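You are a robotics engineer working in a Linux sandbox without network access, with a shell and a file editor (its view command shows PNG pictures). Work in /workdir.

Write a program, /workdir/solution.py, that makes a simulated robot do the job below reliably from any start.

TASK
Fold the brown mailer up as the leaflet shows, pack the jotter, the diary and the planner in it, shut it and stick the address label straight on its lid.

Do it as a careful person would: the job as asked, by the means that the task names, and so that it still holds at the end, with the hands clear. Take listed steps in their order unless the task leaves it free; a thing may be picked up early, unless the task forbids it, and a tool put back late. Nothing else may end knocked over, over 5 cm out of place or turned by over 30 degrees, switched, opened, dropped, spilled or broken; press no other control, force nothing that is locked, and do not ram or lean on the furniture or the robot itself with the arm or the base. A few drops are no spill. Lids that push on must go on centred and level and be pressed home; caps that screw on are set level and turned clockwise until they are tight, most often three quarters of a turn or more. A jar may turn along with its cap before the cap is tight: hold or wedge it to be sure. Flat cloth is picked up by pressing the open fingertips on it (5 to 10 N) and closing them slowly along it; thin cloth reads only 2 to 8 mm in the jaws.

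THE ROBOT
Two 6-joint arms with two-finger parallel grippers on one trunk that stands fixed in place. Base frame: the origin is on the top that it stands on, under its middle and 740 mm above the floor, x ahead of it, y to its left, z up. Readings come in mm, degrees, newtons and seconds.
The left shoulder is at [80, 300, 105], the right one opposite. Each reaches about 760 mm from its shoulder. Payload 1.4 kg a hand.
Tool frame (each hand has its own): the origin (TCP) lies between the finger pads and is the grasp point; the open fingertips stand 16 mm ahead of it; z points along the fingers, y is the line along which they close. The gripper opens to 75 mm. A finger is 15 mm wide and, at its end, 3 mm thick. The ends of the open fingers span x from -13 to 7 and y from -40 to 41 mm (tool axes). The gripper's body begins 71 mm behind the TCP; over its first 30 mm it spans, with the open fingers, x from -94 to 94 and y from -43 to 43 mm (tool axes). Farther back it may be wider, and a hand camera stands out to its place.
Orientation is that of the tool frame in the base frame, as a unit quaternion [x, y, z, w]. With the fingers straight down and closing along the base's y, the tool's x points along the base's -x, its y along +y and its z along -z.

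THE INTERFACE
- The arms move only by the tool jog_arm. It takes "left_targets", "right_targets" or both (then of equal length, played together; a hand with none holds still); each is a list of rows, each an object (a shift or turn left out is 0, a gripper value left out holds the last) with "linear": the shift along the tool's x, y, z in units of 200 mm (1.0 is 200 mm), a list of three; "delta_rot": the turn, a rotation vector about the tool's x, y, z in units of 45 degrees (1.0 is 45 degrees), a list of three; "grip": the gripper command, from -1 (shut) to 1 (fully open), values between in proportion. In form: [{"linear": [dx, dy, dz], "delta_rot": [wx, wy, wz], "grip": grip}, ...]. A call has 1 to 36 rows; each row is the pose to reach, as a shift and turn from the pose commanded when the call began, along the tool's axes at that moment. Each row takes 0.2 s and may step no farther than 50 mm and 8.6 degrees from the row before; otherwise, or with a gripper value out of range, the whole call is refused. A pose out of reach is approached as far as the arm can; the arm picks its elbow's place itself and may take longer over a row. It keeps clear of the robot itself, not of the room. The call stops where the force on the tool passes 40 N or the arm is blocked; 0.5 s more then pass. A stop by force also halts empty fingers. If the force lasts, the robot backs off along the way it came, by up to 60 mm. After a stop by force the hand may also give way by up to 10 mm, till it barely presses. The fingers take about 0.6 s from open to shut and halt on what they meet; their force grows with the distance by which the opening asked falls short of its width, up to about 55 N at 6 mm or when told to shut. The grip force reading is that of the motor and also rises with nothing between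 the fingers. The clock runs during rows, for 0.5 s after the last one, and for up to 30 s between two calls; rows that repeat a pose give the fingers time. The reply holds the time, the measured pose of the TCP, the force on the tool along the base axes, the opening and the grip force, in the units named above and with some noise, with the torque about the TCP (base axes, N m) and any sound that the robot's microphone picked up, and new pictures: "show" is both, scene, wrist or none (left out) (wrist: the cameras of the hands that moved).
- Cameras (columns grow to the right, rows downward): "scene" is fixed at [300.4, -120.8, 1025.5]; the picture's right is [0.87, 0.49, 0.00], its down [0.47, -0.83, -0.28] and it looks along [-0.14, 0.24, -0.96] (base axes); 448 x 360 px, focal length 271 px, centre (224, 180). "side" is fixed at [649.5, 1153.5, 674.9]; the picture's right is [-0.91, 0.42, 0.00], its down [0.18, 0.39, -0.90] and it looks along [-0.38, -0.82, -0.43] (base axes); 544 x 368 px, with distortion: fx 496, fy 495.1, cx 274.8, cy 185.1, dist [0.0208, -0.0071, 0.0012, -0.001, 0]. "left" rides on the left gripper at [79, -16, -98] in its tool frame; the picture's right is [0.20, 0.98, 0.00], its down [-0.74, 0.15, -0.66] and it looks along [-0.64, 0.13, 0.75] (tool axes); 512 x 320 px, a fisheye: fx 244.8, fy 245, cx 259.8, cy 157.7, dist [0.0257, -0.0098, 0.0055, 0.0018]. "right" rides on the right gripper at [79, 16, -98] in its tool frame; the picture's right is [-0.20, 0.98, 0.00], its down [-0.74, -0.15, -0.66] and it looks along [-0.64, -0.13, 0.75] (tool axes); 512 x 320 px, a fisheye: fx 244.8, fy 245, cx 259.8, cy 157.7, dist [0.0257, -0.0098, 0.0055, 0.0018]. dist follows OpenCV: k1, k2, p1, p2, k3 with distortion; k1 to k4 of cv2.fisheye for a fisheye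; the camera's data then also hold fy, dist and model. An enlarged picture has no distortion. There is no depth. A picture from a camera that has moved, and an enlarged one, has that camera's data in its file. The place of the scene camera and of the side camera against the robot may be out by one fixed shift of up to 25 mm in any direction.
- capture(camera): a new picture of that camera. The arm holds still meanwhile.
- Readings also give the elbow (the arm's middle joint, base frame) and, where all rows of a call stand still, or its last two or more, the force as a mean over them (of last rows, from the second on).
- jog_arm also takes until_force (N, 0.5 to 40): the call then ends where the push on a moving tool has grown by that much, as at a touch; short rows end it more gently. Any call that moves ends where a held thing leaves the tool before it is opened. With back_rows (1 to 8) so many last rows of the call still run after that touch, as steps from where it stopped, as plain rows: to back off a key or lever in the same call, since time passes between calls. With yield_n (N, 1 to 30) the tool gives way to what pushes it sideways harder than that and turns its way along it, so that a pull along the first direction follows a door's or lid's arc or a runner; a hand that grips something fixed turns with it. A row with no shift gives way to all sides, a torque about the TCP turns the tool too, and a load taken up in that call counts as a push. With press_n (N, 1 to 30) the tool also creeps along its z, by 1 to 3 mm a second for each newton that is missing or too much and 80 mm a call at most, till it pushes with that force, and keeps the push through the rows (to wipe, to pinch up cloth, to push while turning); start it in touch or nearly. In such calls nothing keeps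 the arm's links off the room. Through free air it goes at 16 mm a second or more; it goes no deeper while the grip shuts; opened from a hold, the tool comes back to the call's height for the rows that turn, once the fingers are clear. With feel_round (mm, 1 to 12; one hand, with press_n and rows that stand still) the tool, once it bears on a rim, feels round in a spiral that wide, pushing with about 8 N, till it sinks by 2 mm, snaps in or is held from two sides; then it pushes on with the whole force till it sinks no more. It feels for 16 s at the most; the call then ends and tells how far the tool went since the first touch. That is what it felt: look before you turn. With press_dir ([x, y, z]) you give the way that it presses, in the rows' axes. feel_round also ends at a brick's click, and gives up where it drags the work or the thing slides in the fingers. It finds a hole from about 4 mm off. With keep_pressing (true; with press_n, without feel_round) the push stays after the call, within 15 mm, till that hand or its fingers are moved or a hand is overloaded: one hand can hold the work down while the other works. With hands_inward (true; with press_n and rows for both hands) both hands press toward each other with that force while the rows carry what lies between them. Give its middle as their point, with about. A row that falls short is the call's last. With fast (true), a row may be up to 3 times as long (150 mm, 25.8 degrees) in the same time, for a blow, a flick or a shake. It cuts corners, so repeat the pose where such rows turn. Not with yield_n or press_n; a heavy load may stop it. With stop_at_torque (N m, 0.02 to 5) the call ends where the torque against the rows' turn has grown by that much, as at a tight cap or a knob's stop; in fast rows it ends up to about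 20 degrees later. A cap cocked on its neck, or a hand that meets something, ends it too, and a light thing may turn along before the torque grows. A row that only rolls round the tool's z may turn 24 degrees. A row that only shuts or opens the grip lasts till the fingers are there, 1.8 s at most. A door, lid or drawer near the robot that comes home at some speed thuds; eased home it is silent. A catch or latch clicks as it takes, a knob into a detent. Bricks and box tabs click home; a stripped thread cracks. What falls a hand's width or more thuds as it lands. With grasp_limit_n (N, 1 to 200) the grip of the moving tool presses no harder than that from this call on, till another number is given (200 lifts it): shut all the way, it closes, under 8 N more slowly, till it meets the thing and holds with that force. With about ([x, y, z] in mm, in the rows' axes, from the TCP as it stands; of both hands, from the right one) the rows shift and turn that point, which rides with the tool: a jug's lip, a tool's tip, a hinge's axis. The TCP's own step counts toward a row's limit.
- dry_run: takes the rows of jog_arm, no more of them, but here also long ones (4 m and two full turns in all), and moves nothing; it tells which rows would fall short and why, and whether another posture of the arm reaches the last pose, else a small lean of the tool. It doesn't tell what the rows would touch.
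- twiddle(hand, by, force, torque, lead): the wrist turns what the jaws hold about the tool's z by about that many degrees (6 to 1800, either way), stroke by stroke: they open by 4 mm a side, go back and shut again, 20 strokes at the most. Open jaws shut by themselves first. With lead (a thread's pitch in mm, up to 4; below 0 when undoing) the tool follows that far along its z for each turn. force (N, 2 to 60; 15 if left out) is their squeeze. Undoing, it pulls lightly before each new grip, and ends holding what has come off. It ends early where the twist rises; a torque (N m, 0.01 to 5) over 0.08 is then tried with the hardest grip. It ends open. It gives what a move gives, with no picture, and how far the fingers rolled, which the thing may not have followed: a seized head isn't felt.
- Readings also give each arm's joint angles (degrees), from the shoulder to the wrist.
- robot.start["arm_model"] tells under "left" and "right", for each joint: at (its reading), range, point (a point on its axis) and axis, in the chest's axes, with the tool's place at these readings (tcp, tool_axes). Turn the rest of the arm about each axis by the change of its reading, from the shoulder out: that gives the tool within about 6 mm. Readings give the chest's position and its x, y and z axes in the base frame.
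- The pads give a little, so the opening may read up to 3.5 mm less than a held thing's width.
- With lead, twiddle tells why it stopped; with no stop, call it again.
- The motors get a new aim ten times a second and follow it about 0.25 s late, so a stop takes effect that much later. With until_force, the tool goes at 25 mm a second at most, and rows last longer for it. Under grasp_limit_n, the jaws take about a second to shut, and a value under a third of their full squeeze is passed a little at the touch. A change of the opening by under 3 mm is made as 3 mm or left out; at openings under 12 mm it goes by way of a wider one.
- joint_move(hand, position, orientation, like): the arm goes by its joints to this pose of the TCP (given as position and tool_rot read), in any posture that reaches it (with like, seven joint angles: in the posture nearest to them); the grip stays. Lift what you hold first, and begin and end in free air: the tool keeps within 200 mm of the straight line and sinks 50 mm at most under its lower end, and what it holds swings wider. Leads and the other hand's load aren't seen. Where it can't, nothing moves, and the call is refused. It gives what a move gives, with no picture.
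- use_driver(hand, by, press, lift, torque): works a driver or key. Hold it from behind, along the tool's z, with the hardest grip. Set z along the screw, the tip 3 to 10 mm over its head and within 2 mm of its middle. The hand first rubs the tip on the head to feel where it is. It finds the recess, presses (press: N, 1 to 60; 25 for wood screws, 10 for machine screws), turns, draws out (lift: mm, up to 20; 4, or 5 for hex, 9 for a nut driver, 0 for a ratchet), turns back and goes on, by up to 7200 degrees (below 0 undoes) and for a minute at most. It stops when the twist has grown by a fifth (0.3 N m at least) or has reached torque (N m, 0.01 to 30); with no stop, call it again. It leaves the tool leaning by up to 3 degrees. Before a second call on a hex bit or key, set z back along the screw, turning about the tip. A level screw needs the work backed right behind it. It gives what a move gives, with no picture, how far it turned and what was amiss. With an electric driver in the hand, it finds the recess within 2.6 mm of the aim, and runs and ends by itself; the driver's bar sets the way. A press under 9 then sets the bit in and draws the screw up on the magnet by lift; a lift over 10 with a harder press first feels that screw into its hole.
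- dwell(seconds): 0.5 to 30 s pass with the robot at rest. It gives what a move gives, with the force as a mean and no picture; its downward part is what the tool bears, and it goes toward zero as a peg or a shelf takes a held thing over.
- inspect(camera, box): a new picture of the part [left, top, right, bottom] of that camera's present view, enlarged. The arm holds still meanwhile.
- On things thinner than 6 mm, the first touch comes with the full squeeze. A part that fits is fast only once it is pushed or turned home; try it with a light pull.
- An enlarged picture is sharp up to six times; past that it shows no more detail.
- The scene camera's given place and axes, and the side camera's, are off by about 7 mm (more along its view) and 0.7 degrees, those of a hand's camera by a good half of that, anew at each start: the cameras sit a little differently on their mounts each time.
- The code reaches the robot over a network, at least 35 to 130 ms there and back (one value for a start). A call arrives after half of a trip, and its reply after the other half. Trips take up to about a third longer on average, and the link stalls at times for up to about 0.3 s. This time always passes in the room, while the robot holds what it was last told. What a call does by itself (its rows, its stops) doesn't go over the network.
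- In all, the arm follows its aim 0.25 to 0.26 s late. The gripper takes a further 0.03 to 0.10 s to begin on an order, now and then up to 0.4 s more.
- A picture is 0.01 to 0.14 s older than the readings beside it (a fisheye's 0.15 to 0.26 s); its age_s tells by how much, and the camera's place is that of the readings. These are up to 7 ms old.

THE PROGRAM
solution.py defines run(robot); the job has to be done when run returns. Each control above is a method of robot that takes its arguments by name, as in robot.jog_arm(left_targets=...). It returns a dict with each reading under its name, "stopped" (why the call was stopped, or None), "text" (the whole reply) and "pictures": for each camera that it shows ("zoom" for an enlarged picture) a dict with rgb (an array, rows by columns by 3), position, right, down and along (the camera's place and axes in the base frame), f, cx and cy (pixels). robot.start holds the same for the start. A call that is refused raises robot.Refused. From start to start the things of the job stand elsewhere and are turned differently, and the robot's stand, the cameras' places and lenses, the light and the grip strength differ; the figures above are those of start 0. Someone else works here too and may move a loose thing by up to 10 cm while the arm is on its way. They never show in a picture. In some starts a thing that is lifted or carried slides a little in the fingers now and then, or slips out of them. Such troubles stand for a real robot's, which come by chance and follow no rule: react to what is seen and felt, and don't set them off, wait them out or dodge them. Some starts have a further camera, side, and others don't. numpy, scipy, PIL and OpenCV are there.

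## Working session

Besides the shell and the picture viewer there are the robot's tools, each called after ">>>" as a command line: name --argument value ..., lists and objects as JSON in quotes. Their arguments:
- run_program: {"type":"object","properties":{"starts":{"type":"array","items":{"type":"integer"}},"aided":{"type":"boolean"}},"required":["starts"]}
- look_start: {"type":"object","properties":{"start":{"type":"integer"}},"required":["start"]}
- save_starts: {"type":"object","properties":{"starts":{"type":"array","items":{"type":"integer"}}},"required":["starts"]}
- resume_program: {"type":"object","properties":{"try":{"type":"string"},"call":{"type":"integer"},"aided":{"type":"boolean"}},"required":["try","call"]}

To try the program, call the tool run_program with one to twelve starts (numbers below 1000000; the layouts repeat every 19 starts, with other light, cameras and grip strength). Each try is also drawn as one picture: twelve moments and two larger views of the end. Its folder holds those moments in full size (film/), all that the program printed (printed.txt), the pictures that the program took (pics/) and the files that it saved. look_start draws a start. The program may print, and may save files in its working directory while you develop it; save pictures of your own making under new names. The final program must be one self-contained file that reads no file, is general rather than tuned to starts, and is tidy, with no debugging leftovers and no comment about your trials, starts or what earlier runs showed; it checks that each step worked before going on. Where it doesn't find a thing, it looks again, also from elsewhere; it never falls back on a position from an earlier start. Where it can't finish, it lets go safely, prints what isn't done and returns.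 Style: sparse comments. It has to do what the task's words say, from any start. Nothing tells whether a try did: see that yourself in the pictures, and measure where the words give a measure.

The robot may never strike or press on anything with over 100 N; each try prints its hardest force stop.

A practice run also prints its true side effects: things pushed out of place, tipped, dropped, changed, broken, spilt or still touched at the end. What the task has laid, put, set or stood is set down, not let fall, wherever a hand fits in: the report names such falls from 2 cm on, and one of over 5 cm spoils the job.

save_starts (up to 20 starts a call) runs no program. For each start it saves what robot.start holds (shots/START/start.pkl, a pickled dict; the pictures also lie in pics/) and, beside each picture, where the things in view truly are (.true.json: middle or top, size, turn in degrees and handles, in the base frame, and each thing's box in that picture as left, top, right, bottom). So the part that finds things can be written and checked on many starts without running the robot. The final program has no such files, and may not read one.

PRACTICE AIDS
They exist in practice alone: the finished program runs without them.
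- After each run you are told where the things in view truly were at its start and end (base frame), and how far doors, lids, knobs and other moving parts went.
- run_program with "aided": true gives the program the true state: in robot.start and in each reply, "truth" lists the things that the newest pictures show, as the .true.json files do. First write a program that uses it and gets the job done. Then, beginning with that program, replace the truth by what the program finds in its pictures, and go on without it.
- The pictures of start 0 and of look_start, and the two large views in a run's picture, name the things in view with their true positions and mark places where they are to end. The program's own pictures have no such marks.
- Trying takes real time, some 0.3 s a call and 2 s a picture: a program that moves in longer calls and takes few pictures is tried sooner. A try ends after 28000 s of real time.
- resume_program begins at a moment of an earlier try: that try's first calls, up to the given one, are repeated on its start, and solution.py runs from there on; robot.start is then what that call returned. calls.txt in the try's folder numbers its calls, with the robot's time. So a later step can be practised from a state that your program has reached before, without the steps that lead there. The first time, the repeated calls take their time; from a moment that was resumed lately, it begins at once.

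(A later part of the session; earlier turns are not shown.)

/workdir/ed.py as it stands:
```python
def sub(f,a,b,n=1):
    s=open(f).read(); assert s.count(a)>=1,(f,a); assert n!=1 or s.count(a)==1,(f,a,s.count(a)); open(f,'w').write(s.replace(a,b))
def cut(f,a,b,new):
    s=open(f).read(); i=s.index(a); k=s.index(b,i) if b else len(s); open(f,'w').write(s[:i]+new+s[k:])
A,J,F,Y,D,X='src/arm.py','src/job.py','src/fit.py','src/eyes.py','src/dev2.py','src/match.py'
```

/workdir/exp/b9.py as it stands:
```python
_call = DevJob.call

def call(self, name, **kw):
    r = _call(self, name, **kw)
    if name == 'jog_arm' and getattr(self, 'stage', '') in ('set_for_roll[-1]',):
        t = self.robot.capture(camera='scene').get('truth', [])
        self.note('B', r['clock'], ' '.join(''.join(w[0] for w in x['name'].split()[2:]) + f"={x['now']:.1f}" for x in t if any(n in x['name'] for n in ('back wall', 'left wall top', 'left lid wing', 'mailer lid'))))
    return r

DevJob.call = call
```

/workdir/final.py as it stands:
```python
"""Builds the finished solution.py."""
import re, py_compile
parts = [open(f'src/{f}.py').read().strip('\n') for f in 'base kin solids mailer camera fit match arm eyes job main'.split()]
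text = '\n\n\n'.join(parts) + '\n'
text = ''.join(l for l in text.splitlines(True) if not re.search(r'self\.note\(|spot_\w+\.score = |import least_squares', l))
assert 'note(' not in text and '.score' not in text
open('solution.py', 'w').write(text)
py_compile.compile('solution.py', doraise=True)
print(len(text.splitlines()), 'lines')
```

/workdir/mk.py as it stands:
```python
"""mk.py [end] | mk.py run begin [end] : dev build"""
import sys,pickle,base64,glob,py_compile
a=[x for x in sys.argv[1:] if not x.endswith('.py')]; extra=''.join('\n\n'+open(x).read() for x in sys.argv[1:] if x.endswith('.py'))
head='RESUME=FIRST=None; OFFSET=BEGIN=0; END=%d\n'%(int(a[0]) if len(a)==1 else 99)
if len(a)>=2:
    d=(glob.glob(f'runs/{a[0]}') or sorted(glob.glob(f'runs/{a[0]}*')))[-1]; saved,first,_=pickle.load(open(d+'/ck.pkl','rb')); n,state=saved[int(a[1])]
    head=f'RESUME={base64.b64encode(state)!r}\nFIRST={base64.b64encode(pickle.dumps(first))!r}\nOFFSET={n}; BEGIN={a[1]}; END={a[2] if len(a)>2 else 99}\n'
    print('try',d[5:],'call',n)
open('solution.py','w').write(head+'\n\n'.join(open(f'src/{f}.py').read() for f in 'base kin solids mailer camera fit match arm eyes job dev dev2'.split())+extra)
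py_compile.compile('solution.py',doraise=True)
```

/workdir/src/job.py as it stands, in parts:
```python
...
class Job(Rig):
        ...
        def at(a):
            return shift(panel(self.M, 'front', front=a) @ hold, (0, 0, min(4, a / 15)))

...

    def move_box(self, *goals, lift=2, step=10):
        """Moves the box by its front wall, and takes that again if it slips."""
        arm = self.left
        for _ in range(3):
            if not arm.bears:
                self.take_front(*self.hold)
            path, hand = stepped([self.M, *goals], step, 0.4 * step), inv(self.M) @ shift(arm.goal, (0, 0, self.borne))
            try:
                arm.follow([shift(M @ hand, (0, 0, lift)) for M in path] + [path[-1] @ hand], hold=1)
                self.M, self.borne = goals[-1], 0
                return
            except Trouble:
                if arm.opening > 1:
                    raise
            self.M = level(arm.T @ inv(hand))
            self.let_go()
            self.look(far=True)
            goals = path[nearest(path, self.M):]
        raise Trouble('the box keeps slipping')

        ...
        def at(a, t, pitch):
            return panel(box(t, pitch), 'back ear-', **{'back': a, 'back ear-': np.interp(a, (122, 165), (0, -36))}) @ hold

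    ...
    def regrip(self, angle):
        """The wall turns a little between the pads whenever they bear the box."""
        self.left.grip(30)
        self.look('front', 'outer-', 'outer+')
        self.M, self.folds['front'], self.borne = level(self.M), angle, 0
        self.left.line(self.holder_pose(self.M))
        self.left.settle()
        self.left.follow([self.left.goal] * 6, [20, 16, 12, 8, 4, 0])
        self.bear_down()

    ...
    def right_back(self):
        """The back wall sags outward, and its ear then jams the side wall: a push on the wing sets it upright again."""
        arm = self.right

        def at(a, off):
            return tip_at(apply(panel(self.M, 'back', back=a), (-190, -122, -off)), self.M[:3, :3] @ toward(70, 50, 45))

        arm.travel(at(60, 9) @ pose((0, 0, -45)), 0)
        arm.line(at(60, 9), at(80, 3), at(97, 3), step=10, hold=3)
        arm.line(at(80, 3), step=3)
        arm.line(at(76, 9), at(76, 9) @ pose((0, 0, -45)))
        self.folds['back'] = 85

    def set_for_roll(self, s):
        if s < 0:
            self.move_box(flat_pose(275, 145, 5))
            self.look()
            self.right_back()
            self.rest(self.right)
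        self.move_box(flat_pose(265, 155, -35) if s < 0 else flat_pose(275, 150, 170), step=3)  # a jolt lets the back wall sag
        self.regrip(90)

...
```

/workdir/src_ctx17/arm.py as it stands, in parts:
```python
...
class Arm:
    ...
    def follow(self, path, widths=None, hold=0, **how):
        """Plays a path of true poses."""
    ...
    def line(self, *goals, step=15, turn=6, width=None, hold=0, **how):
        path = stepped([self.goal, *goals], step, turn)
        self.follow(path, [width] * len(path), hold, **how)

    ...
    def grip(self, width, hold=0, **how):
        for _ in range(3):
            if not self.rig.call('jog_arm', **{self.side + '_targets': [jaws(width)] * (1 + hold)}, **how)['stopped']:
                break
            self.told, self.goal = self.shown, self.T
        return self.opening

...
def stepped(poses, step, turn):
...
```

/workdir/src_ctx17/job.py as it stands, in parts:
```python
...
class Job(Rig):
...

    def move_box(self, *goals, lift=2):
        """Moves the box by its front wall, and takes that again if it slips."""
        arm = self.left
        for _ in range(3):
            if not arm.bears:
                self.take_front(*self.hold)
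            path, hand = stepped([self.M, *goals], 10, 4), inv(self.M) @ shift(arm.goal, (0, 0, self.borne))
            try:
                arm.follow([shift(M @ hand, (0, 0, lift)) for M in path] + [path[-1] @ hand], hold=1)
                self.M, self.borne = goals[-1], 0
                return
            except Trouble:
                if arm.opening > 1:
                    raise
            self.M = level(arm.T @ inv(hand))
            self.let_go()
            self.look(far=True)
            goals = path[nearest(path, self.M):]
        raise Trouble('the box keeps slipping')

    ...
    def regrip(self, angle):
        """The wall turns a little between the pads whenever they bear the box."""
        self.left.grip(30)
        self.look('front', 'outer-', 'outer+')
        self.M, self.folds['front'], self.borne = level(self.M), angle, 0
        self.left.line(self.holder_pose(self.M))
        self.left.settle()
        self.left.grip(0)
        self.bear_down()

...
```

>>> resume_program --try "096_start195" --call 186 --aided true

```text
start 195: the program ran to its end; ended at 585 s after 28 calls; force stops 0; side effects: order front is still touched; picture: runs/101_start195/film.png
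truly, at the start (base frame, mm): brown mailer middle [212.0, 170.0, 2.0], turned 85.0 degrees; jotter middle [317.0, -94.0, 8.0], turned 109.0 degrees; brown mailer inside top [208.0, 170.0, 3.0], turned 85.0 degrees; diary middle [195.0, -138.0, 8.0], turned 87.0 degrees; planner middle [74.0, -103.0, 8.0], turned 85.0 degrees; address label middle [176.0, 510.0, 75.0], turned 111.0 degrees; brown mailer right front ear middle [313.0, 283.0, 2.0], turned to -0.0 degrees (shut 90.0, open 0.0); spare roller middle [258.0, -300.0, 17.0], turned 90.0 degrees; brown mailer front wall middle [303.0, 162.0, 2.0], turned to 0.0 degrees (shut 90.0, open 0.0); brown mailer right outer wall middle [224.0, 300.0, 2.0], turned to -0.0 degrees (shut 90.0, open 0.0); brown mailer right wall top middle [227.0, 336.0, 2.0], turned to 0.0 degrees (shut 90.0, open 0.0); brown mailer right inner wall middle [230.0, 371.0, 2.0], turned to 0.0 degrees (shut 90.0, open 0.0); nylon spacer middle [198.0, -450.0, 122.0], turned 90.0 degrees; rubber roller middle [198.0, -450.0, 145.0], turned 90.0 degrees; worn roller middle [198.0, -450.0, 99.0], turned 90.0 degrees; steel collar middle [198.0, -450.0, 167.0], turned 90.0 degrees
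truly, at the end (base frame, mm): brown mailer middle [260.0, 156.0, 2.0], turned 55.0 degrees; jotter middle [349.0, -222.0, 8.0], turned 179.0 degrees; brown mailer inside top [256.0, 158.0, 3.0], turned 55.0 degrees; diary middle [348.0, -321.0, 8.0], turned 0.0 degrees; planner middle [348.0, -415.0, 8.0], turned -1.0 degrees; address label middle [176.0, 510.0, 75.0], turned 111.0 degrees; brown mailer right front ear middle [382.0, 218.0, 33.0], turned to -11.3 degrees (shut 90.0, open 0.0); brown mailer front wall middle [308.0, 122.0, 34.0], turned to 90.0 degrees (shut 90.0, open 0.0); brown mailer right outer wall middle [335.0, 263.0, 2.0], turned to 0.4 degrees (shut 90.0, open 0.0); brown mailer right wall top middle [356.0, 293.0, 2.0], turned to 1.1 degrees (shut 90.0, open 0.0); brown mailer right back ear middle [271.0, 295.0, 31.0], turned to -12.2 degrees (shut 90.0, open 0.0); brown mailer right inner wall middle [376.0, 321.0, 4.0], turned to 1.2 degrees (shut 90.0, open 0.0); brown mailer back wall middle [206.0, 194.0, 33.0], turned to 78.0 degrees (shut 90.0, open 0.0); brown mailer left front ear middle [234.0, 62.0, 33.0], turned to 97.2 degrees (shut 90.0, open 0.0); brown mailer right lid wing middle [244.0, 303.0, 118.0], turned to 0.4 degrees (shut 90.0, open 0.0); brown mailer lid middle [181.0, 212.0, 117.0], turned to -13.0 degrees (shut 90.0, open 0.0)
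truly, parts that move: brown mailer right front ear turns from 90 (shut) to 0 (open) degrees: -0 at the start, -11.3 to -0 on the way, -11.3 at the end; brown mailer front wall turns from 90 (shut) to 0 (open) degrees: 0 at the start, 0 to 91.1 on the way, 90 at the end; brown mailer right outer wall turns from 90 (shut) to 0 (open) degrees: -0 at the start, -0 to 0.8 on the way, 0.4 at the end; brown mailer right wall top turns from 90 (shut) to 0 (open) degrees: 0 at the start, 0 to 1.2 on the way, 1.1 at the end; brown mailer right inner wall turns from 90 (shut) to 0 (open) degrees: 0 at the start, 0 to 1.2 on the way, 1.2 at the end; brown mailer right back ear turns from 90 (shut) to 0 (open) degrees: -12.2 at the start, -12.2 to -12.2 on the way, -12.2 at the end; brown mailer back wall turns from 90 (shut) to 0 (open) degrees: 75.8 at the start, 75.8 to 85.9 on the way, 78 at the end; brown mailer left front ear turns from 90 (shut) to 0 (open) degrees: 97.3 at the start, 97.2 to 97.3 on the way, 97.2 at the end
```

```bash
cd /workdir; cat runs/101_start195/log.txt | cut -c1-130 | head -50
```

```text
[186] #### stage 9 set_for_roll[-1] 09:10:16
[187] l 545.5 [332, 230, 46] e [1, 1, -1] 0 F [0, 1, 1] o 2.0 
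[188] # B 545.5 bw=75.8 l=-14.2
[189] # look 190 was (275,145,0) 5 t0,0 is (277,145,0) 5 t-0,-0 f=86 fe+=-11 fe-=97 b=76 l=-14 be+=-12 | m4 err (-0,1,-0) 0 t0,0 l
[190] r 552.8 [141, -35, 146] e [0, -1, -2] 1 F [-1, -1, -2] o 0.0 
[191] # B 552.8 llw=-9.6 bw=75.8
[192] r 557.3 [233, 5, 138] e [-2, -2, -4] 1 F [-3, -3, 0] o 0.0 
[193] # B 557.3 llw=13.4 lwt=1.3
[194] r 560.7 [196, 3, 136] e [-1, -1, -3] 1 F [1, 0, 1] o 0.0 
[195] # B 560.7 llw=1.9 lwt=1.3 l=-10.5
[196] r 562.5 [173, -31, 161] e [-1, 0, -3] 0 F [-1, 1, 0] o 0.0 
[197] # B 562.5 llw=1.8 bw=85.9
[198] r 568.2 [501, -269, 191] e [1, 1, 1] 0 F [0, 1, 0] o 0.0 
[199] # B 568.2 bw=85.9 l=-11.6
[200] l 576.3 [363, 185, 46] e [1, 2, 0] 1 F [-1, 1, 1] o 2.0 
[201] # B 576.3 bw=78.3 l=-12.8
[202] l 577.5 [363, 185, 46] e [1, 2, -1] 0 F [-1, 1, -1] o 30.3 
[203] # B 577.5 bw=78.3 l=-12.8
[206] # look 207 was (265,155,0) -35 t0,0 is (267,155,0) -35 t-0,-0 f=86 fe+=-11 fe-=97 b=78 l=-13 be+=-12 | m23 err (0,0,-0) 0 t0
[207] l 580.6 [361, 187, 45] e [1, 2, -2] 0 F [2, -1, -1] o 30.3 
[208] # B 580.6 bw=78.3 l=-12.8
[209] l 581.8 [360, 186, 48] e [0, 0, 1] 0 F [-2, 1, -1] o 30.3 
[210] # B 581.8 bw=78.3 l=-12.8
[211] l 583.9 [359, 186, 47] e [0, 0, 1] 0 F [0, 0, 0] o 2.0 
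[212] # B 583.9 bw=78.0 l=-13.0
[213] l 584.9 [360, 185, 47] e [0, -1, 2] 0 F [0, 1, 1] o 2.0 
[214] # B 584.9 bw=78.0 l=-13.0
```

```bash
cd /workdir && python3 - <<'EOF'
from ed import *
sub(J, '''        arm.line(at(80, 3), step=3)
''', '')
sub(J, ", step=3)  # a jolt lets the back wall sag", ", step=18)  # a long shaking lets the back wall sag")
EOF
python3 mk.py 096_start195 9 10 exp/b9.py
```

```text
try 096_start195 call 186
```

>>> resume_program --try "096_start195" --call 186 --aided true

```text
start 195: the program ran to its end; ended at 576 s after 24 calls; force stops 0; side effects: order front is still touched; picture: runs/102_start195/film.png
truly, at the start (base frame, mm): brown mailer middle [212.0, 170.0, 2.0], turned 85.0 degrees; jotter middle [317.0, -94.0, 8.0], turned 109.0 degrees; brown mailer inside top [208.0, 170.0, 3.0], turned 85.0 degrees; diary middle [195.0, -138.0, 8.0], turned 87.0 degrees; planner middle [74.0, -103.0, 8.0], turned 85.0 degrees; address label middle [176.0, 510.0, 75.0], turned 111.0 degrees; brown mailer right front ear middle [313.0, 283.0, 2.0], turned to -0.0 degrees (shut 90.0, open 0.0); spare roller middle [258.0, -300.0, 17.0], turned 90.0 degrees; brown mailer front wall middle [303.0, 162.0, 2.0], turned to 0.0 degrees (shut 90.0, open 0.0); brown mailer right outer wall middle [224.0, 300.0, 2.0], turned to -0.0 degrees (shut 90.0, open 0.0); brown mailer right wall top middle [227.0, 336.0, 2.0], turned to 0.0 degrees (shut 90.0, open 0.0); brown mailer right inner wall middle [230.0, 371.0, 2.0], turned to 0.0 degrees (shut 90.0, open 0.0); nylon spacer middle [198.0, -450.0, 122.0], turned 90.0 degrees; rubber roller middle [198.0, -450.0, 145.0], turned 90.0 degrees; worn roller middle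 [198.0, -450.0, 99.0], turned 90.0 degrees; steel collar middle [198.0, -450.0, 167.0], turned 90.0 degrees
truly, at the end (base frame, mm): brown mailer middle [259.0, 155.0, 2.0], turned 55.0 degrees; jotter middle [349.0, -222.0, 8.0], turned 179.0 degrees; brown mailer inside top [256.0, 157.0, 3.0], turned 55.0 degrees; diary middle [348.0, -321.0, 8.0], turned 0.0 degrees; planner middle [348.0, -415.0, 8.0], turned -1.0 degrees; address label middle [176.0, 510.0, 75.0], turned 111.0 degrees; brown mailer right front ear middle [381.0, 218.0, 33.0], turned to -11.3 degrees (shut 90.0, open 0.0); brown mailer front wall middle [307.0, 121.0, 34.0], turned to 90.5 degrees (shut 90.0, open 0.0); brown mailer right outer wall middle [334.0, 262.0, 2.0], turned to 0.4 degrees (shut 90.0, open 0.0); brown mailer right wall top middle [355.0, 292.0, 2.0], turned to 1.1 degrees (shut 90.0, open 0.0); brown mailer right back ear middle [272.0, 293.0, 32.0], turned to -12.2 degrees (shut 90.0, open 0.0); brown mailer right inner wall middle [375.0, 321.0, 4.0], turned to 1.2 degrees (shut 90.0, open 0.0); brown mailer back wall middle [208.0, 191.0, 34.0], turned to 83.2 degrees (shut 90.0, open 0.0); brown mailer right lid wing middle [253.0, 295.0, 121.0], turned to 0.4 degrees (shut 90.0, open 0.0); brown mailer left front ear middle [234.0, 61.0, 33.0], turned to 97.2 degrees (shut 90.0, open 0.0); brown mailer lid middle [189.0, 204.0, 120.0], turned to -12.3 degrees (shut 90.0, open 0.0)
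truly, parts that move: brown mailer right front ear turns from 90 (shut) to 0 (open) degrees: -0 at the start, -11.3 to -0 on the way, -11.3 at the end; brown mailer front wall turns from 90 (shut) to 0 (open) degrees: 0 at the start, 0 to 90.6 on the way, 90.5 at the end; brown mailer right outer wall turns from 90 (shut) to 0 (open) degrees: -0 at the start, -0 to 0.8 on the way, 0.4 at the end; brown mailer right wall top turns from 90 (shut) to 0 (open) degrees: 0 at the start, 0 to 1.2 on the way, 1.1 at the end; brown mailer right inner wall turns from 90 (shut) to 0 (open) degrees: 0 at the start, 0 to 1.2 on the way, 1.2 at the end; brown mailer right back ear turns from 90 (shut) to 0 (open) degrees: -12.2 at the start, -12.2 to -12.2 on the way, -12.2 at the end; brown mailer back wall turns from 90 (shut) to 0 (open) degrees: 75.8 at the start, 75.8 to 85.9 on the way, 83.2 at the end; brown mailer left front ear turns from 90 (shut) to 0 (open) degrees: 97.3 at the start, 97.2 to 97.3 on the way, 97.2 at the end
```

```bash
cd /workdir; cat runs/102_start195/log.txt | cut -c1-130 | head -50
```

```text
[186] #### stage 9 set_for_roll[-1] 09:11:44
[187] l 545.5 [332, 230, 46] e [1, 1, -1] 0 F [0, 1, 1] o 2.0 
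[188] # B 545.5 bw=75.8 l=-14.2
[189] # look 190 was (275,145,0) 5 t0,0 is (277,145,0) 5 t-0,-0 f=86 fe+=-11 fe-=97 b=76 l=-14 be+=-12 | m4 err (-0,1,-0) 0 t0,0 l
[190] r 552.8 [142, -34, 146] e [1, 0, -1] 1 F [-2, -1, -3] o 0.0 
[191] # B 552.8 llw=-9.6 bw=75.8
[192] r 557.2 [233, 5, 137] e [-2, -2, -4] 1 F [-3, -3, 0] o 0.0 
[193] # B 557.2 llw=13.9 lwt=1.3
[194] r 559.5 [173, -32, 162] e [-1, -1, -2] 0 F [-1, -1, -4] o 0.0 
[195] # B 559.5 llw=1.8 bw=85.9
[196] r 565.2 [499, -270, 191] e [-1, 0, 1] 0 F [-6, 0, -4] o 0.0 
[197] # B 565.2 bw=85.9 l=-11.5
[198] l 567.6 [362, 184, 47] e [0, 1, 1] 0 F [0, 1, 0] o 2.0 
[199] # B 567.6 bw=84.9 l=-11.8
[200] l 568.8 [362, 184, 46] e [0, 1, 0] 0 F [-2, 1, 0] o 30.3 
[201] # B 568.8 bw=84.8 l=-11.8
[202] # look 203 was (265,155,0) -35 t0,0 is (266,154,0) -35 t-0,-0 f=86 fe+=-11 fe-=97 b=85 l=-12 be+=-12 | m8 err (-0,0,-0) 0 t0
[203] l 570.5 [360, 186, 46] e [1, 1, -1] 0 F [2, -1, 0] o 30.3 
[204] # B 570.5 bw=84.8 l=-11.8
[205] l 571.7 [359, 186, 46] e [0, 1, -1] 0 F [2, -2, 0] o 30.3 
[206] # B 571.7 bw=84.8 l=-11.8
[207] l 574.7 [359, 186, 46] e [0, 1, 0] 1 F [5, -1, 2] o 2.0 
[208] # B 574.7 bw=83.2 l=-12.3
[209] l 575.7 [359, 186, 46] e [0, 1, 2] 1 F [3, -1, 4] o 2.0 
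[210] # B 575.7 bw=83.2 l=-12.3
```

```bash
cd /workdir && python3 - <<'EOF'
from ed import *
sub(J, ", step=18)  # a long shaking lets the back wall sag", ")")
sub(J, "    def move_box(self, *goals, lift=2, step=10):", "    def move_box(self, *goals, lift=2):")
sub(J, "stepped([self.M, *goals], step, 0.4 * step), inv", "stepped([self.M, *goals], 10, 4), inv")
sub(J, "        self.left.follow([self.left.goal] * 6, [20, 16, 12, 8, 4, 0])\n", "        self.left.grip(0)\n")
sub(J, "at(80, 3), at(97, 3), step=10", "at(80, 3), at(104, 3), step=10")
EOF
python3 mk.py 096_start195 9 10 exp/b9.py
```

```text
try 096_start195 call 186
```

>>> resume_program --try "096_start195" --call 186 --aided true

```text
start 195: the program ran to its end; ended at 576 s after 24 calls; force stops 0; side effects: order front is still touched; picture: runs/103_start195/film.png
truly, at the start (base frame, mm): brown mailer middle [212.0, 170.0, 2.0], turned 85.0 degrees; jotter middle [317.0, -94.0, 8.0], turned 109.0 degrees; brown mailer inside top [208.0, 170.0, 3.0], turned 85.0 degrees; diary middle [195.0, -138.0, 8.0], turned 87.0 degrees; planner middle [74.0, -103.0, 8.0], turned 85.0 degrees; address label middle [176.0, 510.0, 75.0], turned 111.0 degrees; brown mailer right front ear middle [313.0, 283.0, 2.0], turned to -0.0 degrees (shut 90.0, open 0.0); spare roller middle [258.0, -300.0, 17.0], turned 90.0 degrees; brown mailer front wall middle [303.0, 162.0, 2.0], turned to 0.0 degrees (shut 90.0, open 0.0); brown mailer right outer wall middle [224.0, 300.0, 2.0], turned to -0.0 degrees (shut 90.0, open 0.0); brown mailer right wall top middle [227.0, 336.0, 2.0], turned to 0.0 degrees (shut 90.0, open 0.0); brown mailer right inner wall middle [230.0, 371.0,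 2.0], turned to 0.0 degrees (shut 90.0, open 0.0); nylon spacer middle [198.0, -450.0, 122.0], turned 90.0 degrees; rubber roller middle [198.0, -450.0, 145.0], turned 90.0 degrees; worn roller middle [198.0, -450.0, 99.0], turned 90.0 degrees; steel collar middle [198.0, -450.0, 167.0], turned 90.0 degrees
truly, at the end (base frame, mm): brown mailer middle [260.0, 156.0, 2.0], turned 55.0 degrees; jotter middle [349.0, -222.0, 8.0], turned 179.0 degrees; brown mailer inside top [256.0, 158.0, 3.0], turned 55.0 degrees; diary middle [348.0, -321.0, 8.0], turned 0.0 degrees; planner middle [348.0, -415.0, 8.0], turned -1.0 degrees; address label middle [176.0, 510.0, 75.0], turned 111.0 degrees; brown mailer right front ear middle [381.0, 219.0, 33.0], turned to -11.3 degrees (shut 90.0, open 0.0); brown mailer front wall middle [308.0, 122.0, 34.0], turned to 90.1 degrees (shut 90.0, open 0.0); brown mailer right outer wall middle [334.0, 264.0, 2.0], turned to 0.4 degrees (shut 90.0, open 0.0); brown mailer right wall top middle [355.0, 293.0, 2.0], turned to 1.1 degrees (shut 90.0, open 0.0); brown mailer right back ear middle [273.0, 294.0, 32.0], turned to -12.2 degrees (shut 90.0, open 0.0); brown mailer right inner wall middle [375.0, 322.0, 4.0], turned to 1.2 degrees (shut 90.0, open 0.0); brown mailer back wall middle [209.0, 192.0, 34.0], turned to 84.6 degrees (shut 90.0, open 0.0); brown mailer right lid wing middle [260.0, 291.0, 123.0], turned to 0.4 degrees (shut 90.0, open 0.0); brown mailer left front ear middle [234.0, 62.0, 33.0], turned to 97.2 degrees (shut 90.0, open 0.0); brown mailer lid middle [196.0, 200.0, 123.0], turned to -6.7 degrees (shut 90.0, open 0.0)
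truly, parts that move: brown mailer right front ear turns from 90 (shut) to 0 (open) degrees: -0 at the start, -11.3 to -0 on the way, -11.3 at the end; brown mailer front wall turns from 90 (shut) to 0 (open) degrees: 0 at the start, 0 to 92.3 on the way, 90.1 at the end; brown mailer right outer wall turns from 90 (shut) to 0 (open) degrees: -0 at the start, -0 to 0.8 on the way, 0.4 at the end; brown mailer right wall top turns from 90 (shut) to 0 (open) degrees: 0 at the start, 0 to 1.2 on the way, 1.1 at the end; brown mailer right inner wall turns from 90 (shut) to 0 (open) degrees: 0 at the start, 0 to 1.2 on the way, 1.2 at the end; brown mailer right back ear turns from 90 (shut) to 0 (open) degrees: -12.2 at the start, -12.2 to -12.2 on the way, -12.2 at the end; brown mailer back wall turns from 90 (shut) to 0 (open) degrees: 75.8 at the start, 75.8 to 87 on the way, 84.6 at the end; brown mailer left front ear turns from 90 (shut) to 0 (open) degrees: 97.3 at the start, 97.2 to 97.3 on the way, 97.2 at the end
```

```bash
cd /workdir; cat runs/103_start195/log.txt | cut -c1-130 | head -50
```

```text
[186] #### stage 9 set_for_roll[-1] 09:13:20
[187] l 545.5 [332, 230, 46] e [1, 1, -1] 0 F [0, 1, 1] o 2.0 
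[188] # B 545.5 bw=75.8 l=-14.2
[189] # look 190 was (275,145,0) 5 t0,0 is (277,145,0) 5 t-0,-0 f=86 fe+=-11 fe-=97 b=76 l=-14 be+=-12 | m4 err (-0,1,-0) 0 t0,0 l
[190] r 552.8 [141, -35, 146] e [0, -1, -2] 1 F [-1, -1, -1] o 0.0 
[191] # B 552.8 llw=-9.6 bw=75.8
[192] r 557.7 [249, 6, 135] e [-2, -2, -4] 1 F [-1, -1, 1] o 0.0 
[193] # B 557.7 llw=16.9 lwt=1.3
[194] r 560.1 [172, -32, 162] e [-1, -1, -2] 0 F [-1, 0, -3] o 0.0 
[195] # B 560.1 llw=3.1 bw=87.0
[196] r 565.9 [500, -269, 191] e [0, 1, 1] 0 F [-6, 0, -3] o 0.0 
[197] # B 565.9 bw=87.0 l=-6.1
[198] l 569.4 [362, 185, 46] e [0, 2, 0] 1 F [-2, 1, 0] o 2.0 
[199] # B 569.4 bw=85.7 l=-6.4
[200] l 570.6 [363, 184, 46] e [1, 1, 0] 1 F [1, 0, 1] o 30.3 
[201] # B 570.6 bw=85.6 l=-6.4
[202] # look 203 was (265,155,0) -35 t0,0 is (266,155,0) -35 t-0,-0 f=86 fe+=-11 fe-=97 b=86 l=-6 be+=-12 | m9 err (0,0,-0) -0 t0,
[203] l 572.3 [361, 188, 46] e [2, 2, -1] 0 F [3, -1, 0] o 30.3 
[204] # B 572.3 bw=85.6 l=-6.4
[205] l 573.5 [359, 186, 46] e [0, 0, 0] 0 F [1, 0, -1] o 30.3 
[206] # B 573.5 bw=85.6 l=-6.4
[207] l 574.7 [359, 186, 46] e [0, 0, 0] 0 F [-1, 1, 0] o 2.0 
[208] # B 574.7 bw=84.6 l=-6.7
[209] l 575.7 [359, 186, 45] e [0, 1, 1] 0 F [0, 0, 2] o 2.0 
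[210] # B 575.7 bw=84.6 l=-6.7
```

```bash
cd /workdir && python3 - <<'EOF'
from ed import *
sub(J, "at(80, 3), at(104, 3), step=10", "at(80, 3), at(103, 3), step=10")
EOF
python3 final.py && cp solution.py final_104.py && diff final_092.py solution.py
```

```text
2041 lines
999a1000
> SPRUNG = {'outer': 52, 'top': 38, 'inner': 62}
1571c1572
<         """Folding its first ear has pushed the back wall outward: a push on the wing sets it upright again."""
---
>         """The back wall sags outward, and its ear then jams the side wall: a push on the wing sets it upright again."""
1577,1581c1578,1579
<         self.move_box(flat_pose(275, 145, 5))
<         self.look()
<         start = at(self.folds['back'] - 8, 9)
<         arm.travel(start @ pose((0, 0, -45)), 0)
<         arm.line(start, at(80, 3), at(97, 3), step=10, hold=3)
---
>         arm.travel(at(60, 9) @ pose((0, 0, -45)), 0)
>         arm.line(at(60, 9), at(80, 3), at(103, 3), step=10, hold=3)
1584d1581
<         self.rest(arm)
1587a1585,1586
>             self.move_box(flat_pose(275, 145, 5))
>             self.look()
1588a1588
>             self.rest(self.right)
1618a1619,1621
>         begun = 'inner' + SIGN[s] in self.creases
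>         if begun:
>             self.set_for_roll(s)
1620a1624
>         outward = 65 * s * M[:3, 1]
1633,1639c1637,1648
<         arc = [at(105 * math.cos(a), 105 * math.sin(a), 58 - 5 * a, 0) for a in np.radians(range(35, 96, 6))]
<         arm.travel(arc[0], 0)
<         arm.follow(arc, hold=1)
<         self.folds['outer' + tag], self.heard = 88, ''
<         widths = [10, 20, 30, 40, 50, 52, 52]
<         arm.follow([at(-9, 104 - w / 8, 50 + w / 8, w) for w in widths], widths)
<         for first, squeeze in ((20, 12), (165, 17), (145, 12), (165, 20), (110, 12), (145, 17), (110, 20)):
---
>         if begun:
>             G, width = rolled(60)
>             arm.travel(shift(G, outward), width)
>             arm.line(G, step=6)
>         else:
>             arc = [at(105 * math.cos(a), 105 * math.sin(a), 58 - 5 * a, 0) for a in np.radians(range(35, 96, 6))]
>             widths = [10, 20, 30, 40, 50, 52, 52]
>             arm.travel(arc[0], 0)
>             arm.follow(arc, hold=1)
>             arm.follow([at(-9, 104 - w / 8, 50 + w / 8, w) for w in widths], widths)
>         self.heard = ''
>         for first, squeeze in ((60 if begun else 20, 12), (165, 12), (145, 10), (110, 16)):
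1648a1658,1661
>             self.folds.update({name + tag: angle for name, angle in SPRUNG.items()}, back=80 if s < 0 else 88)
>             self.creases |= {name + tag for name in SPRUNG}
>             arm.follow(*zip(*map(rolled, range(170, 59, -10))))
>             arm.line(shift(arm.goal, outward), step=8)
1663a1677,1690
>     def centre_book(self, P, lie):
>         """A book at the end of the box would tip the next one, and lie in the way of a wing."""
>         arm, up = self.right, vec(0, 0, 85)
>         hold = max((tip_at((0, 0, 6), toward(az, 0)) for az in (90, -90)), key=lambda hold: arm.solve(P @ hold)[1])
>         hold = hold @ pose((max(0, -12 - lie[:3, 3] @ hold[:3, 0]), 0, 0))  # the fingers' broad side keeps off the wall
>         G, end = P @ lie @ hold, P @ hold
>         arm.travel(arm.eased(shift(G, up + 55 * P[:3, 0])), 66)
>         with suppress(Trouble):
>             arm.line(arm.eased(shift(G, up)), G, step=7)
>             if arm.T[2, 3] < G[2, 3] + 6 and abs(arm.grip(0) - BOOK[0]) < 5:
>                 arm.line(shift(G, (0, 0, 3)), shift(end, (0, 0, 3)), end, step=5, hold=1)
>         arm.grip(60)
>         arm.line(arm.eased(shift(arm.goal, up)))
> 
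1673,1674c1700,1701
<         P = place()
<         for _ in range(7):
---
>         P, nudges = place(), 2
>         for _ in range(9):
1677,1683c1704,1716
<             if np.all(np.abs(apply(inv(P) @ self.books[name], BOOK_BALLS[:, :3]))[:, :2] < (50, 85)):
<                 return self.books.pop(name)
<             arm, G = self.sight_book(name, 5)
<             if arm is self.left or G[2, 2] > -0.99:
<                 self.park(name)
<                 continue
<             felt = self.carry_book(name, arm, G, P, 85, -55 * P[:2, 0], self.in_place)
---
>             lie = inv(P) @ self.books[name]
>             if np.all(np.abs(apply(lie, BOOK_BALLS[:, :3]))[:, :2] < (50, 90)):
>                 del self.books[name]
>                 if abs(lie[1, 3]) < 18 or not nudges:
>                     return
>                 self.centre_book(P, flat_pose(*lie[:2, 3], wrap(2 * yaw_of(lie)) / 2))
>                 felt, nudges = True, nudges - 1
>             else:
>                 arm, G = self.sight_book(name, 5)
>                 if arm is self.left or G[2, 2] > -0.99:
>                     self.park(name)
>                     continue
>                 felt = self.carry_book(name, arm, G, P, 85, -55 * P[:2, 0], self.in_place)
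1781,1782c1814,1816
<         play([at(a, width=46) for a in range(80, 97, 2)], hold=3)
<         self.wait(20)
---
>         with suppress(Trouble):
>             play([at(a, width=46) for a in range(80, 97, 2)], hold=3)
>             self.wait(20)
```

>>> run_program --starts '[205,206,207,208,209,210,211,212,213,214,215,216]'

```text
start 205: the program ran to its end; ended at 1442 s after 501 calls; force stops 0; side effects: none; picture: runs/104_start205/film.png
truly, at the start (base frame, mm): brown mailer middle [234.0, 311.0, 2.0], turned 71.0 degrees; jotter middle [272.0, -33.0, 8.0], turned 70.0 degrees; brown mailer inside top [230.0, 312.0, 3.0], turned 71.0 degrees; diary middle [130.0, -33.0, 8.0], turned 72.0 degrees; planner middle [22.0, 116.0, 8.0], turned 82.0 degrees; address label middle [121.0, 635.0, 75.0], turned 101.0 degrees; brown mailer front wall middle [320.0, 282.0, 2.0], turned to 0.0 degrees (shut 90.0, open 0.0); brown mailer right front ear middle [358.0, 397.0, 2.0], turned to -0.0 degrees (shut 90.0, open 0.0); brown mailer left front ear middle [280.0, 167.0, 2.0], turned to -0.0 degrees (shut 90.0, open 0.0); brown mailer right outer wall middle [276.0, 435.0, 2.0], turned to -0.0 degrees (shut 90.0, open 0.0); brown mailer right wall top middle [287.0, 469.0, 2.0], turned to 0.0 degrees (shut 90.0, open 0.0); spare roller middle [208.0, -200.0, 17.0], turned 90.0 degrees; rubber roller middle [148.0, -350.0, 145.0], turned 90.0 degrees; worn roller middle [148.0, -350.0, 99.0], turned 90.0 degrees; brown mailer right inner wall middle [299.0, 502.0, 2.0], turned to 0.0 degrees (shut 90.0, open 0.0); steel collar middle [148.0, -350.0, 167.0], turned 90.0 degrees
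truly, at the end (base frame, mm): brown mailer middle [241.0, 105.0, 2.0], turned 147.0 degrees; jotter middle [247.0, 105.0, 11.0], turned -115.0 degrees; brown mailer inside top [239.0, 102.0, 3.0], turned 147.0 degrees; diary middle [242.0, 107.0, 26.0], turned 58.0 degrees; planner middle [244.0, 104.0, 42.0], turned 57.0 degrees; address label middle [239.0, 105.0, 66.0], turned -32.0 degrees; spare roller middle [208.0, -200.0, 17.0], turned 90.0 degrees; spindle nut middle [148.0, -350.0, 191.0], turned 90.0 degrees; bronze bush middle [148.0, -350.0, 178.0], turned 90.0 degrees; steel collar middle [148.0, -350.0, 167.0], turned 90.0 degrees; rubber roller middle [148.0, -350.0, 145.0], turned 90.0 degrees; worn roller middle [148.0, -350.0, 99.0], turned 90.0 degrees; nylon spacer middle [148.0, -350.0, 76.0], turned 90.0 degrees; rubber roller middle [148.0, -350.0, 53.0], turned 90.0 degrees; brown mailer left back ear middle [303.0, 26.0, 32.0], turned to 89.5 degrees (shut 90.0, open 0.0); brown mailer left wall top middle [321.0, 53.0, 67.0], turned to 82.4 degrees (shut 90.0, open 0.0)
truly, parts that move: brown mailer front wall turns from 90 (shut) to 0 (open) degrees: 0 at the start, 0 to 148.9 on the way, 89.4 at the end; brown mailer right front ear turns from 90 (shut) to 0 (open) degrees: -0 at the start, -30.5 to 164.8 on the way, 89.5 at the end; brown mailer left front ear turns from 90 (shut) to 0 (open) degrees: -0 at the start, -30.5 to 164.2 on the way, 89.5 at the end; brown mailer right outer wall turns from 90 (shut) to 0 (open) degrees: -0 at the start, -0 to 90.6 on the way, 89.6 at the end; brown mailer right wall top turns from 90 (shut) to 0 (open) degrees: 0 at the start, -0.1 to 83.4 on the way, 83.1 at the end; brown mailer right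 inner wall turns from 90 (shut) to 0 (open) degrees: 0 at the start, 0 to 112.4 on the way, 96.2 at the end; brown mailer left outer wall turns from 90 (shut) to 0 (open) degrees: -0 at the start, -0 to 90.6 on the way, 89.6 at the end; brown mailer left wall top turns from 90 (shut) to 0 (open) degrees: 0 at the start, 0 to 82.4 on the way, 82.4 at the end
The mailer is folded, packed, shut and labelled.

start 206: the program ran to its end; ended at 1450 s after 543 calls; force stops 0; side effects: none; picture: runs/104_start206/film.png
truly, at the start (base frame, mm): brown mailer middle [215.0, 157.0, 2.0], turned 88.0 degrees; jotter middle [292.0, -185.0, 8.0], turned 91.0 degrees; brown mailer inside top [211.0, 157.0, 3.0], turned 88.0 degrees; diary middle [171.0, -195.0, 8.0], turned 84.0 degrees; planner middle [55.0, -119.0, 8.0], turned 73.0 degrees; address label middle [317.0, 451.0, 75.0], turned 78.0 degrees; brown mailer right front ear middle [310.0, 274.0, 2.0], turned to -0.0 degrees (shut 90.0, open 0.0); spare roller middle [258.0, -350.0, 17.0], turned 90.0 degrees; brown mailer front wall middle [306.0, 153.0, 2.0], turned to 0.0 degrees (shut 90.0, open 0.0); brown mailer right outer wall middle [220.0, 288.0, 2.0], turned to -0.0 degrees (shut 90.0, open 0.0); brown mailer right wall top middle [222.0, 324.0, 2.0], turned to 0.0 degrees (shut 90.0, open 0.0); brown mailer right inner wall middle [223.0, 359.0, 2.0], turned to 0.0 degrees (shut 90.0, open 0.0); label feeder middle [275.0, 459.0, 38.0], turned 78.0 degrees; rubber roller middle [198.0, -500.0, 145.0], turned 90.0 degrees; worn roller middle [198.0, -500.0, 99.0], turned 90.0 degrees; bronze bush middle [198.0, -500.0, 178.0], turned 90.0 degrees
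truly, at the end (base frame, mm): brown mailer middle [239.0, 102.0, 2.0], turned 147.0 degrees; jotter middle [241.0, 104.0, 11.0], turned 58.0 degrees; brown mailer inside top [236.0, 99.0, 3.0], turned 147.0 degrees; diary middle [246.0, 108.0, 26.0], turned -121.0 degrees; planner middle [238.0, 106.0, 42.0], turned 58.0 degrees; address label middle [237.0, 99.0, 66.0], turned -32.0 degrees; label feeder middle [275.0, 459.0, 38.0], turned 78.0 degrees; spare roller middle [258.0, -350.0, 17.0], turned 90.0 degrees; spindle nut middle [198.0, -500.0, 191.0], turned 90.0 degrees; bronze bush middle [198.0, -500.0, 178.0], turned 90.0 degrees; rubber roller middle [198.0, -500.0, 145.0], turned 90.0 degrees; worn roller middle [198.0, -500.0, 99.0], turned 90.0 degrees; nylon spacer middle [198.0, -500.0, 76.0], turned 90.0 degrees; brown mailer left back ear middle [301.0, 24.0, 32.0], turned to 89.5 degrees (shut 90.0, open 0.0); brown mailer left wall top middle [319.0, 51.0, 67.0], turned to 81.5 degrees (shut 90.0, open 0.0); rubber roller middle [198.0, -500.0, 53.0], turned 90.0 degrees
truly, parts that move: brown mailer right front ear turns from 90 (shut) to 0 (open) degrees: -0 at the start, -29.4 to 158.6 on the way, 89.5 at the end; brown mailer front wall turns from 90 (shut) to 0 (open) degrees: 0 at the start, 0 to 148.7 on the way, 89.3 at the end; brown mailer right outer wall turns from 90 (shut) to 0 (open) degrees: -0 at the start, -0 to 90.5 on the way, 89.6 at the end; brown mailer right wall top turns from 90 (shut) to 0 (open) degrees: 0 at the start, 0 to 81.6 on the way, 81.6 at the end; brown mailer right inner wall turns from 90 (shut) to 0 (open) degrees: 0 at the start, 0 to 111 on the way, 97.7 at the end; brown mailer left inner wall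 turns from 90 (shut) to 0 (open) degrees: 0 at the start, 0 to 101.1 on the way, 97.8 at the end; brown mailer back wall turns from 90 (shut) to 0 (open) degrees: -0 at the start, -0.5 to 148.2 on the way, 91 at the end; brown mailer right back ear turns from 90 (shut) to 0 (open) degrees: 0 at the start, -13.7 to 162 on the way, 89.5 at the end
The mailer is folded, packed, shut and labelled.

start 207: the program ran to its end; ended at 1489 s after 542 calls; force stops 0; side effects: none; picture: runs/104_start207/film.png
truly, at the start (base frame, mm): brown mailer middle [219.0, 159.0, 2.0], turned 95.0 degrees; jotter middle [280.0, -141.0, 8.0], turned 99.0 degrees; brown mailer inside top [215.0, 159.0, 3.0], turned 95.0 degrees; diary middle [164.0, -113.0, 8.0], turned 58.0 degrees; planner middle [12.0, -161.0, 8.0], turned 81.0 degrees; address label middle [240.0, 514.0, 75.0], turned 90.0 degrees; brown mailer right front ear middle [297.0, 288.0, 2.0], turned to -0.0 degrees (shut 90.0, open 0.0); brown mailer front wall middle [310.0, 167.0, 2.0], turned to 0.0 degrees (shut 90.0, open 0.0); spare roller middle [208.0, -300.0, 17.0], turned 90.0 degrees; brown mailer right outer wall middle [207.0, 289.0, 2.0], turned to -0.0 degrees (shut 90.0, open 0.0); brown mailer right wall top middle [204.0, 325.0, 2.0], turned to 0.0 degrees (shut 90.0, open 0.0); brown mailer right inner wall middle [200.0, 360.0, 2.0], turned to 0.0 degrees (shut 90.0, open 0.0); nylon spacer middle [148.0, -450.0, 122.0], turned 90.0 degrees; rubber roller middle [148.0, -450.0, 145.0], turned 90.0 degrees; brown mailer left front ear middle [320.0, 47.0, 2.0], turned to -0.0 degrees (shut 90.0, open 0.0); worn roller middle [148.0, -450.0, 99.0], turned 90.0 degrees
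truly, at the end (base frame, mm): brown mailer middle [231.0, 100.0, 2.0], turned 149.0 degrees; jotter middle [230.0, 109.0, 11.0], turned 63.0 degrees; brown mailer inside top [229.0, 97.0, 3.0], turned 149.0 degrees; diary middle [232.0, 106.0, 26.0], turned 60.0 degrees; planner middle [235.0, 103.0, 42.0], turned 59.0 degrees; address label middle [231.0, 98.0, 66.0], turned -31.0 degrees; label feeder middle [197.0, 514.0, 38.0], turned 90.0 degrees; spare roller middle [208.0, -300.0, 17.0], turned 90.0 degrees; spindle nut middle [148.0, -450.0, 191.0], turned 90.0 degrees; bronze bush middle [148.0, -450.0, 178.0], turned 90.0 degrees; steel collar middle [148.0, -450.0, 167.0], turned 90.0 degrees; brown mailer left back ear middle [296.0, 24.0, 32.0], turned to 89.5 degrees (shut 90.0, open 0.0); brown mailer left wall top middle [313.0, 51.0, 67.0], turned to 82.7 degrees (shut 90.0, open 0.0); rubber roller middle [148.0, -450.0, 145.0], turned 90.0 degrees; nylon spacer middle [148.0, -450.0, 122.0], turned 90.0 degrees; worn roller middle [148.0, -450.0, 99.0], turned 90.0 degrees
truly, parts that move: brown mailer right front ear turns from 90 (shut) to 0 (open) degrees: -0 at the start, -30.2 to 163.7 on the way, 89.5 at the end; brown mailer front wall turns from 90 (shut) to 0 (open) degrees: 0 at the start, 0 to 148.9 on the way, 89.3 at the end; brown mailer right outer wall turns from 90 (shut) to 0 (open) degrees: -0 at the start, -0 to 90.6 on the way, 89.6 at the end; brown mailer right wall top turns from 90 (shut) to 0 (open) degrees: 0 at the start, 0 to 85 on the way, 84.6 at the end; brown mailer right inner wall turns from 90 (shut) to 0 (open) degrees: 0 at the start, 0 to 109.9 on the way, 94.7 at the end; brown mailer left front ear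 turns from 90 (shut) to 0 (open) degrees: -0 at the start, -30.2 to 161.5 on the way, 89.5 at the end; brown mailer left inner wall turns from 90 (shut) to 0 (open) degrees: 0 at the start, 0 to 109.5 on the way, 96.6 at the end; brown mailer right back ear turns from 90 (shut) to 0 (open) degrees: 0 at the start, -13.5 to 162.9 on the way, 89.5 at the end
The mailer is folded, packed, shut and labelled.

start 208: the program ran to its end; ended at 1442 s after 518 calls; force stops 1, the hardest at 40 N; side effects: none; picture: runs/104_start208/film.png
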